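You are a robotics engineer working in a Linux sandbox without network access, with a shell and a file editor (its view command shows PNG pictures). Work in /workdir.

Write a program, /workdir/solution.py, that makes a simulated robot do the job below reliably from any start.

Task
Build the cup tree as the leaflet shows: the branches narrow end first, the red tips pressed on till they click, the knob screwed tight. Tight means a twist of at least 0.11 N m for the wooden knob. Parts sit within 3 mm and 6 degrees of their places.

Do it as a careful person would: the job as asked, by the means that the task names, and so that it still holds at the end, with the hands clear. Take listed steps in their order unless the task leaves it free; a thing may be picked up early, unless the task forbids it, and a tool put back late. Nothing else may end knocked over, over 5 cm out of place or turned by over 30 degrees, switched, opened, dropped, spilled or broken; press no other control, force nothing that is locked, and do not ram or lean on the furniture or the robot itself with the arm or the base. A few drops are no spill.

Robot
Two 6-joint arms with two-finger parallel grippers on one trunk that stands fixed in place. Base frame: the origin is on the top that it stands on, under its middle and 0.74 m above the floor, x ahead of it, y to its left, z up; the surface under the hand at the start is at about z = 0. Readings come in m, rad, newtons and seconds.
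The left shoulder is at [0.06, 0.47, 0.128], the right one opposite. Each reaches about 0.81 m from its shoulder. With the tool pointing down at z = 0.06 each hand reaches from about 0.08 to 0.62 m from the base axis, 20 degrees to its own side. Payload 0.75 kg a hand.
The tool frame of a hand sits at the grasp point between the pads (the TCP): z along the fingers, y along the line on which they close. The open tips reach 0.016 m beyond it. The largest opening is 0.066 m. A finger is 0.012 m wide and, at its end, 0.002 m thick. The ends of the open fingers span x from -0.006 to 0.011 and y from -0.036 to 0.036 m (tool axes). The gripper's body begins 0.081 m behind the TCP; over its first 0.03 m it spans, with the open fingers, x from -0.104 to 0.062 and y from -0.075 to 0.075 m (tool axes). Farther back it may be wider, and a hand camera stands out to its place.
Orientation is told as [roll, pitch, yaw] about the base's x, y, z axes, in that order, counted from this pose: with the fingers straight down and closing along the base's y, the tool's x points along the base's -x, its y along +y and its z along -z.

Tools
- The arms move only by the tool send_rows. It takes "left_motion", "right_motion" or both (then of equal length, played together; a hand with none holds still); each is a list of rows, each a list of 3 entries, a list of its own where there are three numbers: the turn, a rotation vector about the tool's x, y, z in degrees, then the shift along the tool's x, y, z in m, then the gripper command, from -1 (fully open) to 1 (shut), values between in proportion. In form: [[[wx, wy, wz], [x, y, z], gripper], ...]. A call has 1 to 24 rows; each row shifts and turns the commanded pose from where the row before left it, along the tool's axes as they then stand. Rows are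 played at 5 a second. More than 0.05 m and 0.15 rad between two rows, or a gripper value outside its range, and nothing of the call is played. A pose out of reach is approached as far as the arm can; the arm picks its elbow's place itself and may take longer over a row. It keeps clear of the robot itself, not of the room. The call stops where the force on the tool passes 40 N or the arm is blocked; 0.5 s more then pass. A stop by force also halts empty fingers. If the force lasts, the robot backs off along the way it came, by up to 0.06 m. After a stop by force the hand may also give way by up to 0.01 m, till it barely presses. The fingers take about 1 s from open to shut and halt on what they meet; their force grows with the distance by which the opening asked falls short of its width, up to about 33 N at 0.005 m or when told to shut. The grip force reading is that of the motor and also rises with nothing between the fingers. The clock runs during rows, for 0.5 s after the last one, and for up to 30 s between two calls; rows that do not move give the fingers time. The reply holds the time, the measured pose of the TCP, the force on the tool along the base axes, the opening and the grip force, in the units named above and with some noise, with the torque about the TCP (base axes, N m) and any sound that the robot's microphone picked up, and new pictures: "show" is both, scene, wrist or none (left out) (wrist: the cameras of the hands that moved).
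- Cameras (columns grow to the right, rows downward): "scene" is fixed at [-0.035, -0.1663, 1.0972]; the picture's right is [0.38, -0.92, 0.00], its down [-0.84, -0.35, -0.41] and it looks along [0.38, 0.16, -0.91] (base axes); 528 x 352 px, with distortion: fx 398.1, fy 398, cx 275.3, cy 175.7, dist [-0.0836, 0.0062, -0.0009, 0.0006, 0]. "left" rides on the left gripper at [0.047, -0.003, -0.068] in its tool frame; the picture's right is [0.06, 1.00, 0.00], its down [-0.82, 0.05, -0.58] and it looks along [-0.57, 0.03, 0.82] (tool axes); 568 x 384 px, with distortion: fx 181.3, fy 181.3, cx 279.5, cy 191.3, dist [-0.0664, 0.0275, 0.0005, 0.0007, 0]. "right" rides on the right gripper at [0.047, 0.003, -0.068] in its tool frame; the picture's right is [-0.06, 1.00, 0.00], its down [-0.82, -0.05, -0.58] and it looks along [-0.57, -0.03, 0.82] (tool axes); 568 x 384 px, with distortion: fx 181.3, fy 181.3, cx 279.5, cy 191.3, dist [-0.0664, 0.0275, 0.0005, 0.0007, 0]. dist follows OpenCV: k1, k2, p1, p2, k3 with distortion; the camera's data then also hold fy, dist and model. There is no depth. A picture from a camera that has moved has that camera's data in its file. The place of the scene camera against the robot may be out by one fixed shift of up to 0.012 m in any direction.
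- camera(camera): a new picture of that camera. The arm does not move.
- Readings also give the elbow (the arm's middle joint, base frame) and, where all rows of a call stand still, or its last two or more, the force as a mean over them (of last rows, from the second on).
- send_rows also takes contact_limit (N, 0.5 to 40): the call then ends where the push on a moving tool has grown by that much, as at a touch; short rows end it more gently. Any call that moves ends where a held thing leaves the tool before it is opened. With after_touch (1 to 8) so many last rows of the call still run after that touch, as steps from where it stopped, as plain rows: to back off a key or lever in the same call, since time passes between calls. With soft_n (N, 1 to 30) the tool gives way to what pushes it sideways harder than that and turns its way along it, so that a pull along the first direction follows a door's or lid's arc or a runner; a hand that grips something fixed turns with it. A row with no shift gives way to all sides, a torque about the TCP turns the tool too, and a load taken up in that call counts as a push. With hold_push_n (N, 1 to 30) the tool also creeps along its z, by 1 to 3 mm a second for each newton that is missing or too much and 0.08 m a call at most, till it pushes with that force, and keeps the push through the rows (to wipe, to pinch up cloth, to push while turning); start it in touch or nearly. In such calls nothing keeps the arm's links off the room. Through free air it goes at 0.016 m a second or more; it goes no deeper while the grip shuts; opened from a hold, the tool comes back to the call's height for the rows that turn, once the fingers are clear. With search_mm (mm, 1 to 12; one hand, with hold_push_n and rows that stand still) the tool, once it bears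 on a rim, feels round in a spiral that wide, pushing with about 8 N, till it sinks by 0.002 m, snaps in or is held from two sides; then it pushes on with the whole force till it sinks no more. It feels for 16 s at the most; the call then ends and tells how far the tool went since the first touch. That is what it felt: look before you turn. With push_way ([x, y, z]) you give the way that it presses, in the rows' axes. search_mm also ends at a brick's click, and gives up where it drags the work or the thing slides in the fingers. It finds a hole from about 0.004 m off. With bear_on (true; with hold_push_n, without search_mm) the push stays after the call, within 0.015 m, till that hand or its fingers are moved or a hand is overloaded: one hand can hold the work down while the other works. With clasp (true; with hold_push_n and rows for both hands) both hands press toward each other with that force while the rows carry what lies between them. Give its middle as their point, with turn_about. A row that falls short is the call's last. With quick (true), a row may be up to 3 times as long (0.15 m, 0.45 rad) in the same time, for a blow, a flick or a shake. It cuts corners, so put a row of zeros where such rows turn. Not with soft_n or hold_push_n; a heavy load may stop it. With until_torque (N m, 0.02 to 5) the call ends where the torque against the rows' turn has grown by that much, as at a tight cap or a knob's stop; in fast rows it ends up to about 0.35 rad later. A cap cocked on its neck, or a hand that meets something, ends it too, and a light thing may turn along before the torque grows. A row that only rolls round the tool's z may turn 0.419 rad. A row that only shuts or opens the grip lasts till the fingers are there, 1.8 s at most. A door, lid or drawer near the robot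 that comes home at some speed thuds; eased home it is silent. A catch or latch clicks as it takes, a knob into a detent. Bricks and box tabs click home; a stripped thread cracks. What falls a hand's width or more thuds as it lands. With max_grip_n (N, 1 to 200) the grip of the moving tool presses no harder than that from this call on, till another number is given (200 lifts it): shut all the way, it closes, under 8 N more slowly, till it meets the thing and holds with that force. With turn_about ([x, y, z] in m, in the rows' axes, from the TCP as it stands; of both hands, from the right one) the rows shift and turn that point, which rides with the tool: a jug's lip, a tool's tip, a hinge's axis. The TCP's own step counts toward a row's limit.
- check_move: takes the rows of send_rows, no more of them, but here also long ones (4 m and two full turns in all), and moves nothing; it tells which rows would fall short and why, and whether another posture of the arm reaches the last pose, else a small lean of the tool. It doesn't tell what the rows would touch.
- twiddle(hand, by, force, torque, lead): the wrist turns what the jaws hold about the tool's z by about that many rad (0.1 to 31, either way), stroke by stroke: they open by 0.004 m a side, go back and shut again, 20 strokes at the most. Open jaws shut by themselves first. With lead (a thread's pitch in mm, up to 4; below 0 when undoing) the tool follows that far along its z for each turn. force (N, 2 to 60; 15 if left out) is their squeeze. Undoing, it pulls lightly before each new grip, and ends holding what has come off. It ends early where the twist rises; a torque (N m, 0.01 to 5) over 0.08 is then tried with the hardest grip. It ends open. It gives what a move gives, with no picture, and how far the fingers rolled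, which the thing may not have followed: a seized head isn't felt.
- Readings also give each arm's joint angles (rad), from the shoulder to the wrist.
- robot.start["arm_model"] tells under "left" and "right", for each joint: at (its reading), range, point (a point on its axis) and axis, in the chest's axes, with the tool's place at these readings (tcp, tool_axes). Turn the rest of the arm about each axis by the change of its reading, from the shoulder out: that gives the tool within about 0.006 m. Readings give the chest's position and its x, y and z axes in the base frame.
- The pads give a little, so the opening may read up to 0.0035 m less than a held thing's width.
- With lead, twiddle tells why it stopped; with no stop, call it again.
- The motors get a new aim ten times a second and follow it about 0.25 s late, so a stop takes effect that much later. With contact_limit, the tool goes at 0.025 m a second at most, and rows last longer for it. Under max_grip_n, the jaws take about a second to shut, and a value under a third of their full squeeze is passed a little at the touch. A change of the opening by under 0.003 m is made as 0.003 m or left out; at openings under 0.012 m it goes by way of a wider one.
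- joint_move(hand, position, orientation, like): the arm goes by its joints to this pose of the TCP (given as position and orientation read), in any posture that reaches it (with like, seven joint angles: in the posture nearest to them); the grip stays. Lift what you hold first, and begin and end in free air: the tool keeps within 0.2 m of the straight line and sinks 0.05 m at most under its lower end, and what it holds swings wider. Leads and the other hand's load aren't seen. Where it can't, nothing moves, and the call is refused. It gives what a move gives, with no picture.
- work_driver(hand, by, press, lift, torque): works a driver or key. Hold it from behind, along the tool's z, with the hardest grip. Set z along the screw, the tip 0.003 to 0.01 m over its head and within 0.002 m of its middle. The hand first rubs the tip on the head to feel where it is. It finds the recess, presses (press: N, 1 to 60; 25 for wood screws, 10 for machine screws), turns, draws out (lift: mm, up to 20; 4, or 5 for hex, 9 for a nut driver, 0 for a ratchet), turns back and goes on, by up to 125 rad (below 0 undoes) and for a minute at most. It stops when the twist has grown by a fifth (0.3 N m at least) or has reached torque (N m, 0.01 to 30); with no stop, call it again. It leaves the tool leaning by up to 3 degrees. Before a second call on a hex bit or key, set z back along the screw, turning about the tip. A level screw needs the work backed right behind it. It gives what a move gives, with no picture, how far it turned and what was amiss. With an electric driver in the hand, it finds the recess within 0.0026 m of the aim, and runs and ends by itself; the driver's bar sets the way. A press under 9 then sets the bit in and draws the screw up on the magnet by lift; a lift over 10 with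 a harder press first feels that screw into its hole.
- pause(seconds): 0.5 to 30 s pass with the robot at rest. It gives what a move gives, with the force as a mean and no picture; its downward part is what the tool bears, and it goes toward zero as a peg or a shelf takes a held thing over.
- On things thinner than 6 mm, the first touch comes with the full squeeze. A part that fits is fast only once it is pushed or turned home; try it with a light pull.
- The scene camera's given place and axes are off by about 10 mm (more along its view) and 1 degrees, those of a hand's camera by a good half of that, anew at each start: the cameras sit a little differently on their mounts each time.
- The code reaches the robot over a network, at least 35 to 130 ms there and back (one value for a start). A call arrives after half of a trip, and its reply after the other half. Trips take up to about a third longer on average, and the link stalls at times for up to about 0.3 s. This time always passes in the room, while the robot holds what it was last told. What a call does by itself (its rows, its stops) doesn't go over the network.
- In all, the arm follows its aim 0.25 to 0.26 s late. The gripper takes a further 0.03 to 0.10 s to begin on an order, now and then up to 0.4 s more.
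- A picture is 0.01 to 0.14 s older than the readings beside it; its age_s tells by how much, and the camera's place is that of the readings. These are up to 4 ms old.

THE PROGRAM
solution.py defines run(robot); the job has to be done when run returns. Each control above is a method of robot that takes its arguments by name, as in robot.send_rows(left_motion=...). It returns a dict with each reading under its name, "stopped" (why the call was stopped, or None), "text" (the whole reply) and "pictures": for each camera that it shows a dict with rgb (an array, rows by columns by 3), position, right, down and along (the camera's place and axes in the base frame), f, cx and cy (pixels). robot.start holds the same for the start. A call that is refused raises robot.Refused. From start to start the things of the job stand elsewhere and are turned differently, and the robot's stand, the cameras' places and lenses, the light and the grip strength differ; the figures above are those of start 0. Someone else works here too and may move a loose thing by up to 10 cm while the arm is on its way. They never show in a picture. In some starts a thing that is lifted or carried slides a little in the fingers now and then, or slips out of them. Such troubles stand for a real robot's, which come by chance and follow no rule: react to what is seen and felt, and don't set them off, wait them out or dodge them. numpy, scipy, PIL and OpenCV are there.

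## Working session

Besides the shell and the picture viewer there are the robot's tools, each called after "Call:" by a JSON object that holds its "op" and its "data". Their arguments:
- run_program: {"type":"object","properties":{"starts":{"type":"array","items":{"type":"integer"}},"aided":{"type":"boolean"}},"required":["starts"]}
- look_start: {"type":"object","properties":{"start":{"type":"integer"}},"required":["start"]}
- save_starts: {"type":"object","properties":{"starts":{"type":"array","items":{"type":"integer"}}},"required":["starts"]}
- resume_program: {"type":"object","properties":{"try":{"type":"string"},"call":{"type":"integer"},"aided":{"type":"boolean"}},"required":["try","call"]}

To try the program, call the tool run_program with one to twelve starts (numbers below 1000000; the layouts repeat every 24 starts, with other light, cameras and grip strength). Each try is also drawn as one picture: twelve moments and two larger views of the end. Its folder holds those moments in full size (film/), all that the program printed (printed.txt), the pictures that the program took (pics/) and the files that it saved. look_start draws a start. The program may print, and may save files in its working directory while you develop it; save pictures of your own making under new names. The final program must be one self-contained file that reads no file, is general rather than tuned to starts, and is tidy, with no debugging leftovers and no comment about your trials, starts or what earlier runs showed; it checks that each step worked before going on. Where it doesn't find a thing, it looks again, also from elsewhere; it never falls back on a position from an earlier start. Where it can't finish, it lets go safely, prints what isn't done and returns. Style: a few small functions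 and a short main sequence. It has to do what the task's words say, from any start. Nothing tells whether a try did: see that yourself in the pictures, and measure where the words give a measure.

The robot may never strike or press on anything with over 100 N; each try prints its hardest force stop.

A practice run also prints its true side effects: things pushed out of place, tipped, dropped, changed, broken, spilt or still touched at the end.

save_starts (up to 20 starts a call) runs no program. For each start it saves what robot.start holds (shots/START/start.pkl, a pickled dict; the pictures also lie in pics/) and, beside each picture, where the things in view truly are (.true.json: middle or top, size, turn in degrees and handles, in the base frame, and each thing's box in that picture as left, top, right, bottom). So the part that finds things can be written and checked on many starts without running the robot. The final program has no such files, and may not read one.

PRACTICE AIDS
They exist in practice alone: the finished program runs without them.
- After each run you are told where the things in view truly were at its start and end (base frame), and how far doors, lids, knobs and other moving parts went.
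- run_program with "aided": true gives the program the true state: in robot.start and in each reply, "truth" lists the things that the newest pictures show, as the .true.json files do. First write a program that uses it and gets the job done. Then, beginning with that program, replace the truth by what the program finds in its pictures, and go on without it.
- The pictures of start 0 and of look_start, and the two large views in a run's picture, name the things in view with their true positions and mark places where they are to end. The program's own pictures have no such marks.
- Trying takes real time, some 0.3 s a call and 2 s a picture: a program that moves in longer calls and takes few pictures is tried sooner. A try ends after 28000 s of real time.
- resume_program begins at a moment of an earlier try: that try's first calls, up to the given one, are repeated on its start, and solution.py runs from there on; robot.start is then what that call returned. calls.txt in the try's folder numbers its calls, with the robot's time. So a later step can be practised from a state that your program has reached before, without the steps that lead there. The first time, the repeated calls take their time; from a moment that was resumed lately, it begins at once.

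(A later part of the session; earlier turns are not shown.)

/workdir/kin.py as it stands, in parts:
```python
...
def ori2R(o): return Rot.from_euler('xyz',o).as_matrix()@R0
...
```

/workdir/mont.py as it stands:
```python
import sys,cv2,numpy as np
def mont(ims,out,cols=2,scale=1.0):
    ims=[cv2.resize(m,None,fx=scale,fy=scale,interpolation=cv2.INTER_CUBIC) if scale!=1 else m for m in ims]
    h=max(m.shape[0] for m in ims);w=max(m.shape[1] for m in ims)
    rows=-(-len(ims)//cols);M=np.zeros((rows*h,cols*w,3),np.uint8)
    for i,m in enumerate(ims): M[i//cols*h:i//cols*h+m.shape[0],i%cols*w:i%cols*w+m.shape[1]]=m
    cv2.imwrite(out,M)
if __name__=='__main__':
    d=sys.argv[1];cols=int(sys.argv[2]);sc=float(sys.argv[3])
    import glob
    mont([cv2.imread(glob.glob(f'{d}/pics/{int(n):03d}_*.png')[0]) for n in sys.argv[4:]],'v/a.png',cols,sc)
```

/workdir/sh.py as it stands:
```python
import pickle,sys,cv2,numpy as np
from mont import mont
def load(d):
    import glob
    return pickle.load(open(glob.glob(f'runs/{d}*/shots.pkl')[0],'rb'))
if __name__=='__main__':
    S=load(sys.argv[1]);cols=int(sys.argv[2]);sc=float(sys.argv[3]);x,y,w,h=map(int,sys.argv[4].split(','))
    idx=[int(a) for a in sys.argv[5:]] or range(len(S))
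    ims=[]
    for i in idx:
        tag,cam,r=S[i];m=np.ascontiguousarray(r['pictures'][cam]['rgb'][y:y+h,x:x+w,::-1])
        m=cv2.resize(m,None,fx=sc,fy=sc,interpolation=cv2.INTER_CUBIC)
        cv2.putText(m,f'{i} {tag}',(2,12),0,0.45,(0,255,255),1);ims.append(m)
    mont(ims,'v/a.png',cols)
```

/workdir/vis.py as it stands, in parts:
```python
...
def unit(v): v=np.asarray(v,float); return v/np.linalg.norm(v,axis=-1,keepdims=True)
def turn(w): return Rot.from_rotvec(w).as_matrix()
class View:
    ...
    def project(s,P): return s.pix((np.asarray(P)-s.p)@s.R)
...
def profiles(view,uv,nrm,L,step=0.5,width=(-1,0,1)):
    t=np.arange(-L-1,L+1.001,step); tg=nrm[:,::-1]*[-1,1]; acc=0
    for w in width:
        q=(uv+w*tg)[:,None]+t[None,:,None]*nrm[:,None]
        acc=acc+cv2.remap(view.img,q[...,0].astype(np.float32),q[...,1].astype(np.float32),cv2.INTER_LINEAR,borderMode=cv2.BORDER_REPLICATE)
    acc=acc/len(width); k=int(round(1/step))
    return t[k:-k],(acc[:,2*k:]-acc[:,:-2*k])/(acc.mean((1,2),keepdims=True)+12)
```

```bash
cd /workdir; cut -c1-130 $(ls -d runs/*| tail -1)/printed.txt | head -62
```

```text
grip 0.0659 0.1
grip 0.0499 0.0
grip 0.033 0.2
grip 0.02 0.1
grip 0.0099 0.0
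grip 0.0 26.1
grip 0.0426 0.0
go [0.226 0.17  0.26 ] err mm [-0.9  2.8 -3. ] deg [ 0.8  0.1 -0.3] F [-4.0, 6.6, -4.1] t 9.5
go [0.226 0.17  0.19 ] err mm [ 0.9 -0.3  2.2] deg [ 0.3 -0.2 -0.2] F [0.0, 0.0, 4.1] t 10.8
settle 7 [-0.1 -0.1  0.6]
grip 0.0218 32.7
   T cup tree stand [0.225, 0.172, 0.106] 104.0 0 [0.0, 0.211]
[1.6, -2.0, -0.7]
go [0.2245 0.1713 0.2028] err mm [ -0.5   2.5 -11.6] deg [ 2.   0.3 -0. ] F [-3.1, 5.2, -9.8] t 20.0
   T cup tree stand [0.223, 0.176, 0.106] 104.0 1 [0.0, 0.213]
[-3.4, 4.8, -9.9]
go [0.2245 0.1713 0.2108] err mm [ -0.5   2.3 -12.5] deg [ 2.2  0.4 -0. ] F [-2.1, 4.0, -14.8] t 21.9
   T cup tree stand [0.223, 0.177, 0.114] 104.0 1 [0.006, 0.221]
[-2.2, 3.1, -15.7]
go [0.2245 0.1713 0.2188] err mm [ -0.2   2.1 -13.5] deg [ 2.3  0.5 -0. ] F [-2.5, 3.4, -15.2] t 23.8
   T cup tree stand [0.223, 0.176, 0.12] 104.0 2 [0.013, 0.228]
[-1.9, 3.2, -16.6]
go [0.2245 0.1713 0.2268] err mm [  0.3   1.5 -13.4] deg [ 2.3  0.5 -0. ] F [-2.0, 3.4, -15.2] t 25.6
   T cup tree stand [0.223, 0.176, 0.129] 104.0 2 [0.021, 0.236]
[-2.9, 2.3, -15.9]
go [0.226 0.17  0.19 ] err mm [0.2 1.4 1.1] deg [ 1.  -0.1 -0.1] F [0.3, -1.1, 10.2] t 27.5
   T cup tree stand [0.225, 0.173, 0.106] 104.0 1 [0.0, 0.213]
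go [0.226 0.17  0.19 ] err mm [ 0.8 -0.1 -0.4] deg [ 0.1 -0.4  1.6] F [-2.1, 3.1, -1.8] t 29.0
[-0.36, -0.22, 0.18]
   T cup tree stand [0.227, 0.173, 0.106] 83.0 0 [0.0, 0.211]
go [0.226 0.17  0.19 ] err mm [-1.9 -0.3 -1. ] deg [ 0.3 -0.2  0.9] F [-1.7, 1.7, -1.9] t 30.4
[-0.12, 0.1, 0.13]
   T cup tree stand [0.225, 0.175, 0.106] 60.0 0 [0.0, 0.211]
go [0.226 0.17  0.19 ] err mm [-2.3  0.8 -2.1] deg [0.5 0.  0.9] F [-4.0, 6.0, -3.3] t 31.8
[-0.4, 0.02, 0.14]
   T cup tree stand [0.227, 0.177, 0.106] 35.0 0 [0.0, 0.211]
go [0.226 0.17  0.19 ] err mm [-3.7 -2.1 -2. ] deg [ 0.5  0.1 -1.9] F [1.0, -4.7, 3.8] t 33.2
[-0.03, 0.33, -0.18]
go [0.226 0.17  0.19 ] err mm [-4.2 -4.4 -2.5] deg [ 0.5  0.3 -2. ] F [0.9, -7.9, 5.0] t 34.6
[0.11, 0.22, -0.19]
go [0.226 0.17  0.19 ] err mm [-1.6 -3.5 -2.8] deg [ 0.5  0.1 -1.7] F [3.6, -9.9, 4.3] t 36.0
[0.18, 0.21, -0.18]
   T cup tree stand [0.222, 0.167, 0.106] 88.0 0 [0.0, 0.211]
grip 0.0424 0.1
go [0.226 0.17  0.26 ] err mm [-0.6 -0.8 -6.3] deg [ 0.9 -0.2 -0.2] F [-2.2, 2.6, -5.1] t 38.0
   T cup tree stand [0.222, 0.167, 0.106] 88.0 0 [0.0, 0.211]
grip 0.0 25.5
UNREACH [0.17223798 0.15659562 0.25084265] [ 1.45399414 -0.33641353  1.93253376 -0.4137487   1.20408675 -3.07812779]
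   NOTE ['left hand out of reach, approached as far as the arm can: row 11 (row 11: joint 6 at its end (1 is at the shoulder); sho
go [0.1136 0.142  0.2409] err mm [63.2 13.3  5.9] deg [ 37.9  10.  -91.6] F [1.0, -8.2, 3.7] t 42.2
UNREACH [0.17668752 0.15545911 0.24144717] [ 1.45131245 -0.31813785  1.94899646 -0.43641361  1.18991318 -3.02999261]
   NOTE ['left hand out of reach, approached as far as the arm can: row 1 (row 1: joint 6 at its end (1 is at the shoulder); short
go [0.1753 0.1574 0.1772] err mm [ 1.5 -1.7 69.4] deg [ 37.9  10.  -91.6] F [1.1, -8.2, 3.8] t 42.9
UNREACH [0.17668752 0.15582834 0.24126255] [ 1.45114435 -0.31931742  1.95064503 -0.43644224  1.18941722 -3.02994286]
   NOTE ['left hand out of reach, approached as far as the arm can: row 1 (row 1: joint 6 at its end (1 is at the shoulder); short
UNREACH [0.17733367 0.15610527 0.24107794] [ 1.4485659  -0.31993383  1.95180031 -0.43575279  1.18784164 -3.03221172]
   NOTE ['left hand out of reach, approached as far as the arm can: row 1 (row 1: joint 6 at its end (1 is at the shoulder); short
UNREACH [0.17927213 0.15675142 0.24107794] [ 1.44068717 -0.32022283  1.95156926 -0.43261478  1.18667624 -3.03234097]
   NOTE ['left hand out of reach, approached as far as the arm can: row 1 (row 1: joint 6 at its end (1 is at the shoulder); short
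UNREACH [0.17936444 0.15675142 0.24107794] [ 1.44076024 -0.31970386  1.95110176 -0.43315883  1.18743833 -3.03044265]
   NOTE ['left hand out of reach, approached as far as the arm can: row 1 (row 1: joint 6 at its end (1 is at the shoulder); short
UNREACH [0.18019521 0.15721296 0.24098563] [ 1.43770779 -0.32019949  1.95172753 -0.43256403  1.18708588 -3.02882714]
```

```bash
cd /workdir; python3 - <<'EOF'
from sh import *
S=load('007')
import pickle
ims=[S[i][2]['pictures']['left']['rgb'] for i in (0,2,5)]+[pickle.load(open('shots/0/start.pkl','rb'))['pictures']['right']['rgb']]
ims=[(255*(m[130:,:,::-1]/255.)**0.6).astype(np.uint8) for m in ims]
mont(ims,'v/a.png',2,1.6)
EOF
```

```text
(no output)
```

View /workdir/v/a.png

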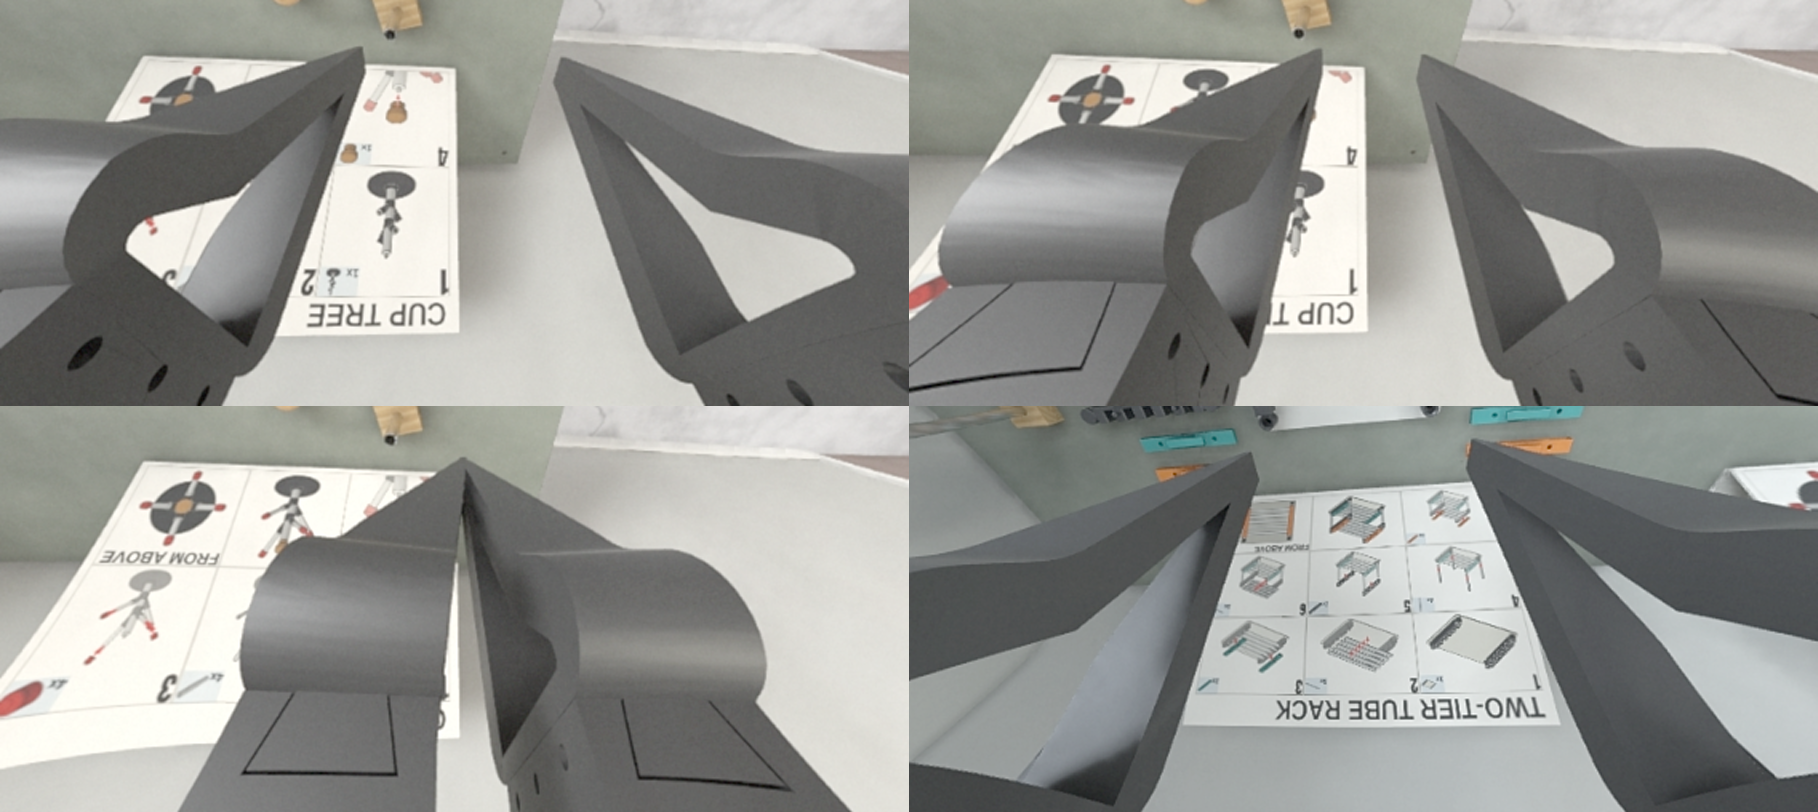

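```bash
cd /workdir; cat > fing.py <<'EOF'
from vis import *
from kin import *
from sh import load
from mont import mont
import pickle,copy
np.set_printoptions(suppress=True,linewidth=200)
rng=np.random.default_rng(0)
def toolview(pic,r,side):
    v=View(pic);p=np.array(r[side+'_position']);R=ori2R(r[side+'_orientation']);v.p=R.T@(v.p-p);v.R=R.T@v.R;return v
G=[]
for i in range(40):
    s=pickle.load(open(f'shots/{i}/start.pkl','rb'))
    for side in('left','right'): G.append([(toolview(s['pictures'][side],s,side),s[side+'_grip_width'])])
print(np.mean([g[0][0].p for g in G[::2]],0),np.std([g[0][0].p for g in G[::2]],0),np.mean([g[0][0].p for g in G[1::2]],0),G[0][0][0].R,G[1][0][0].R)
S=load('007')
for i,w in zip(range(5),(0.0659,0.0499,0.033,0.02,0.0099)):
    v=copy.copy(G[0][0][0]);u=View(S[i][2]['pictures']['left']);v.rgb=u.rgb;v.img=u.img;G[0].append((v,w))
g=np.array([[0.005,0.002,0.016,-0.005,0.0,0.016,0.012,0.02,-0.014,0.0]]*2).ravel()
def model(g,w):
    P=[];T=[];N=[]
    for s,h in zip((-1,1),g.reshape(2,-1)):
        A=h[:3];B=h[3:6];C=np.array([h[6],h[7],-0.015]);D=np.array([h[8],h[9],-0.035])
        for a,b,n,t0,t1,o in((A,C,16,.08,1,(1,1,0)),(A,B,6,.1,.9,(0,-1,1)),(B,D,16,.05,1,(-1,-1,0))):
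            t=np.linspace(t0,t1,n)[:,None];P.append((a+(b-a)*t+[0,w/2,0])*[1,s,1]);T.append(np.tile(unit(b-a)*[1,s,1],(n,1)));N.append(np.tile(np.array(o)*[1,s,1],(n,1)))
    return np.vstack(P),np.vstack(T),np.vstack(N)
def moved(v,x): w=copy.copy(v);w.p=v.p+x[:3];w.R=turn(x[3:])@v.R;return w
def lin(V,g,x,L,shape=False):
    out=[]
    for v0,w in V:
        v=moved(v0,x);P,T,N=model(g,w);uv=v.project(P);tg=unit(v.project(P+T*1e-4)-uv);n=tg[:,::-1]*[1,-1];n*=np.sign(((v.project(P+N*1e-4)-uv)*n).sum(1))[:,None]
        J=np.stack([((moved(v0,x+np.eye(6)[k]*1e-5).project(P)-uv)*n).sum(1)/1e-5 for k in range(6)],1)
        K=np.stack([((v.project(model(g+np.eye(len(g))[k]*1e-5,w)[0])-uv)*n).sum(1)/1e-5 for k in range(len(g))],1) if shape else J
        t,E=profiles(v,uv,n,L);out.append((J,K,np.maximum(E.mean(2),0)*1.7))
    return [np.vstack([o[k] for o in out]) for k in range(3)]+[t]
sd=np.array([.003,.003,.003,.006,.006,.006])
def coarse(V,x):
    for L,s,N in((30,1.3,3000),(10,.4,1500)):
        J,_,E,t=lin(V,g,x,L); E=E/(E+0.4); E=cv2.GaussianBlur(E,(0,0),sigmaX=L/5,sigmaY=0.01)*3
        D=rng.normal(size=(N,6))*sd*s
        for it in range(4):
            k=np.clip(np.round((D@J.T-t[0])*2).astype(int),0,len(t)-1); sc=E[np.arange(len(J)),k].sum(1)-0.5*(((D+x)/sd)**2).sum(1)
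            b=D[np.argsort(-sc)[:30]]; best=b[0]; D=np.vstack([b,rng.multivariate_normal(b.mean(0),np.cov(b.T)*1.2,N//3)])
        x=x+best
    return x
X=np.zeros((len(G),6))
for rnd in range(3):
    X=np.array([coarse(V,np.zeros(6)) for V in G])
    for sig in ([6,5,4,3,3,2,2,1.5] if rnd<2 else [3,2,2,1.5,1,1,.8,.8]):
        n=len(g)+6*len(G);H=np.zeros((n,n));b=np.zeros(n);res=[]
        for i,V in enumerate(G):
            J,K,E,t=lin(V,g,X[i],max(4,int(sig*2.5)),True)
            pk=(E[:,1:-1]>=E[:,:-2])&(E[:,1:-1]>E[:,2:]); den=E[:,:-2]-2*E[:,1:-1]+E[:,2:]
            tt=t[1:-1]+0.25*(E[:,:-2]-E[:,2:])/np.where(pk,np.minimum(den,-1e-9),1)*pk
            w=pk*(E[:,1:-1]/(E[:,1:-1]+0.4))**2*np.exp(-tt**2/2/sig**2); W=w.sum(1); r=(w*tt).sum(1)/(W+1e-9); W=W/(W+0.1)*4
            idx=np.r_[np.arange(len(g)),len(g)+6*i+np.arange(6)];A=np.c_[K,J];s=idx[-6:]
            H[np.ix_(idx,idx)]+=A.T@(A*W[:,None]);b[idx]+=A.T@(W*r);H[s,s]+=1/sd**2;b[s]-=X[i]/sd**2;res.append((np.sqrt((W*r*r).sum()/W.sum()),W.mean()/4))
        H[:len(g),:len(g)]+=np.eye(len(g))/0.002**2
        d=np.linalg.solve(H,b);g+=d[:len(g)];X+=d[len(g):].reshape(-1,6)
    print((g.reshape(2,-1)*1000).round(2),np.percentile(res,[5,50,95],axis=0).round(2).T)
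print((X.mean(0)*1000).round(1),(X.std(0)*1000).round(1),(np.abs(X).max(0)*1000).round(1));print((X[:6]*1000).round(1), np.percentile(np.linalg.norm(X[:,:3],axis=1),[0,10,50,90,100]))
pickle.dump((g,X),open('v/fing.pkl','wb'))
ims=[]
for i,k in [(0,0),(0,4),(1,0)]+[(i,0) for i in np.argsort([r[1] for r in res])[:3]]:
    v0,w=G[i][k];v=moved(v0,X[i]);m=cv2.resize(v.rgb[130:300,130:430,::-1],None,fx=2,fy=2,interpolation=cv2.INTER_CUBIC)
    for q in (v.project(model(g,w)[0])-[130,130]+.5)*2-.5: cv2.circle(m,tuple(int(round(a)) for a in q),1,(0,0,255),-1)
    ims.append(m)
mont(ims,'v/a.png',3)
EOF
time python3 fing.py
```

```text
[ 0.04700583 -0.00286685 -0.06836598] [0.00019298 0.00025575 0.00015517] [ 0.04721969  0.00283592 -0.06850443] [[ 0.06211904 -0.81602324 -0.57467147]
 [ 0.99806785  0.05156198  0.03466894]
 [ 0.00134054 -0.57571472  0.81764954]] [[-0.05831198 -0.81640938 -0.57452191]
 [ 0.99829836 -0.04750982 -0.03381124]
 [ 0.00030838 -0.57551589  0.81779054]]
[[  8.16   0.85  18.8   -1.46   0.23  17.14  15.2   15.5  -21.43   6.02]
 [  8.22   0.44  18.86  -2.41   0.39  18.78  15.68  13.32 -16.69   3.07]] [[0.13 0.32 1.01]
 [0.57 0.8  0.84]]
[[  8.63   0.82  17.99  -1.06   0.23  16.44  15.36  15.37 -20.38   5.68]
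 [  8.77   0.38  17.95  -0.83  -0.36  16.24  15.82  13.59 -18.07   4.23]] [[0.12 0.29 0.89]
 [0.63 0.81 0.84]]
[[  8.81   0.63  17.58  -1.05   0.15  16.37  15.08  15.67 -20.19   5.48]
 [  9.04   0.16  17.2   -0.81  -0.32  16.11  15.57  14.14 -18.95   4.75]] [[0.09 0.21 0.46]
 [0.57 0.8  0.84]]
[-0.  -0.   0.  -0.2 -0.   0.4] [4.2 3.  5.1 4.9 5.4 6.8] [10.6  8.4 11.8 13.  12.6 17.4]
[[ 3.9 -5.7 -2.2 -7.4 -3.6  0. ]
 [-3.7 -0.9  4.5  5.2 -3.   4.5]
 [-7.6  6.2  5.2 -0.3 -3.  -2.9]
 [ 5.7  1.  -5.3 -2.8 -4.2 17.4]
 [-1.6  2.1  0.5  3.2  6.9 -5.5]
 [ 4.3  4.9  0.1 -6.7 -1.3  8.9]] [0.00126637 0.00358421 0.00629614 0.01010434 0.01452715]
real	0m13.822s
user	0m16.201s
sys	0m0.461s
```

View /workdir/v/a.png

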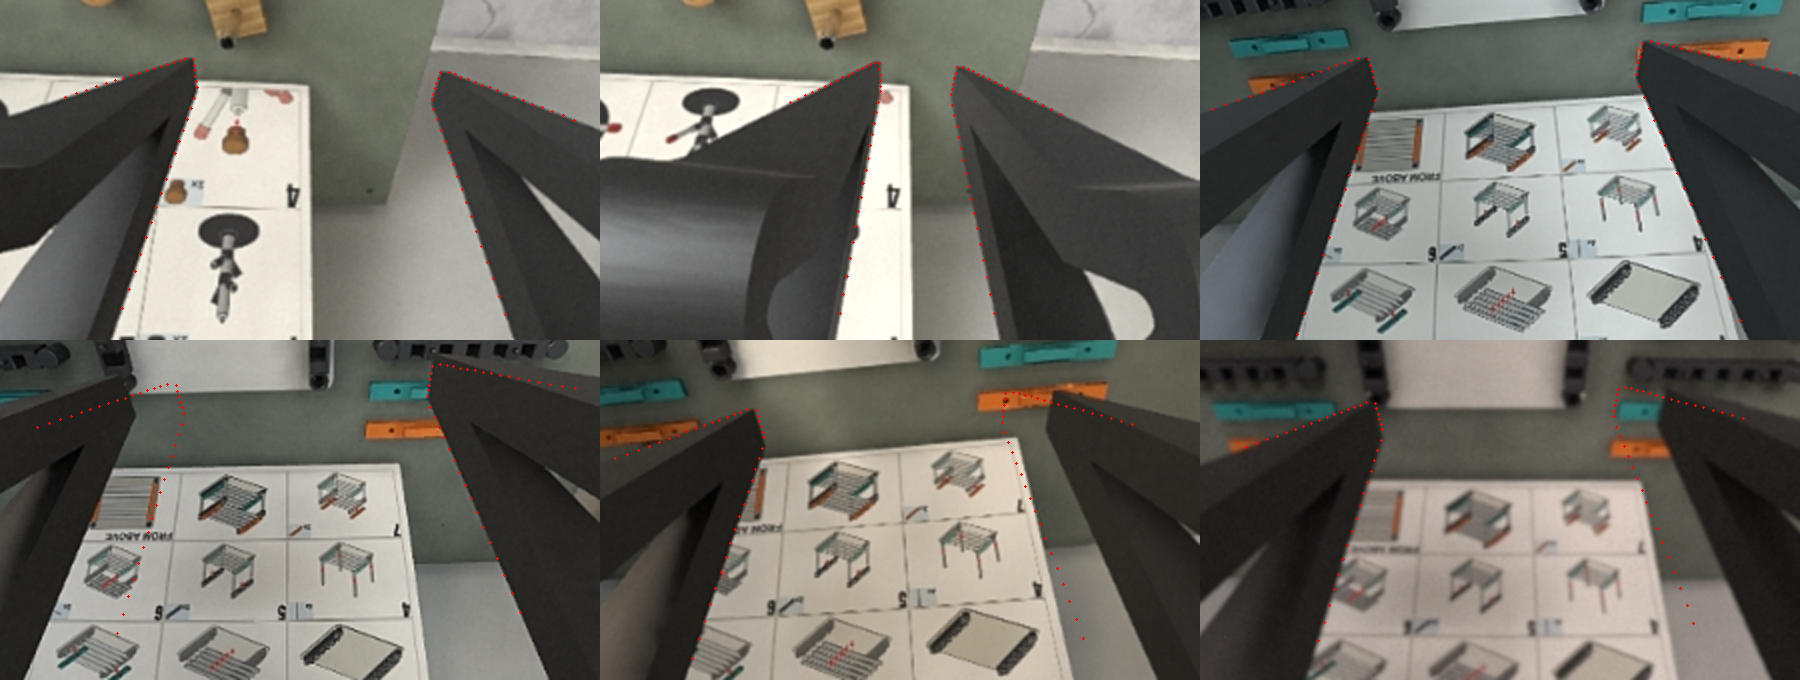

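```bash
cd /workdir; python3 - <<'EOF'
s=open('fing.py').read()
s=s.replace("sd=np.array([.003,.003,.003,.006,.006,.006])","sd=np.array([.005,.0035,.006,.006,.006,.006])\ng=pickle.load(open('v/fing.pkl','rb'))[0]")
s=s.replace("((30,1.3,3000),(10,.4,1500))","((50,1.3,6000),(20,.5,2000),(8,.2,1500))").replace("sigmaX=L/5","sigmaX=L/6").replace("pickle.dump((g,X),open('v/fing.pkl','wb'))","pickle.dump((g,X),open('v/fing2.pkl','wb'));C=np.array([X[i,:3]@G[i][0][0].R for i in range(len(G))]);print('cam axes',C.std(0),np.abs(C).max(0))")
open('fing2.py','w').write(s)
EOF
python3 fing2.py | tail -n +7
```

```text
 [  8.97   0.51  17.76  -0.59  -0.23  16.08  16.11  13.3  -18.27   4.6 ]] [[0.11 0.3  0.82]
 [0.67 0.81 0.84]]
[[  8.71   0.79  18.41  -0.8    0.09  16.65  15.45  15.68 -20.06   5.48]
 [  9.     0.5   18.04  -0.51  -0.25  16.33  16.38  12.91 -18.17   4.55]] [[0.11 0.29 0.85]
 [0.64 0.81 0.84]]
[[  8.9    0.56  17.72  -0.76  -0.05  16.21  15.23  15.62 -19.93   5.32]
 [  9.15   0.47  17.33  -0.53  -0.15  15.94  15.95  13.78 -18.57   4.87]] [[0.1  0.22 0.34]
 [0.62 0.8  0.84]]
[ 0.  -0.   0.  -0.1  0.   0.2] [4.5 3.1 5.9 5.6 6.5 7.4] [12.3  8.5 16.1 19.3 25.3 27.1]
[[ 4.1 -5.6 -2.3 -8.1 -3.5 -0.6]
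 [-3.4 -0.8  4.4  4.6 -3.3  3.9]
 [-7.3  6.2  5.1 -1.1 -3.7 -4.1]
 [ 5.9  1.2 -5.5 -2.7 -3.9 17.7]
 [-1.3  2.2  0.4  2.6  6.5 -6.3]
 [ 4.5  5.1 -0.1 -6.5 -1.3  9.4]] [0.00145263 0.0035557  0.00669676 0.01179073 0.01622368]
cam axes [0.00303424 0.00409069 0.00613903] [0.00839445 0.01584013 0.01537999]
```

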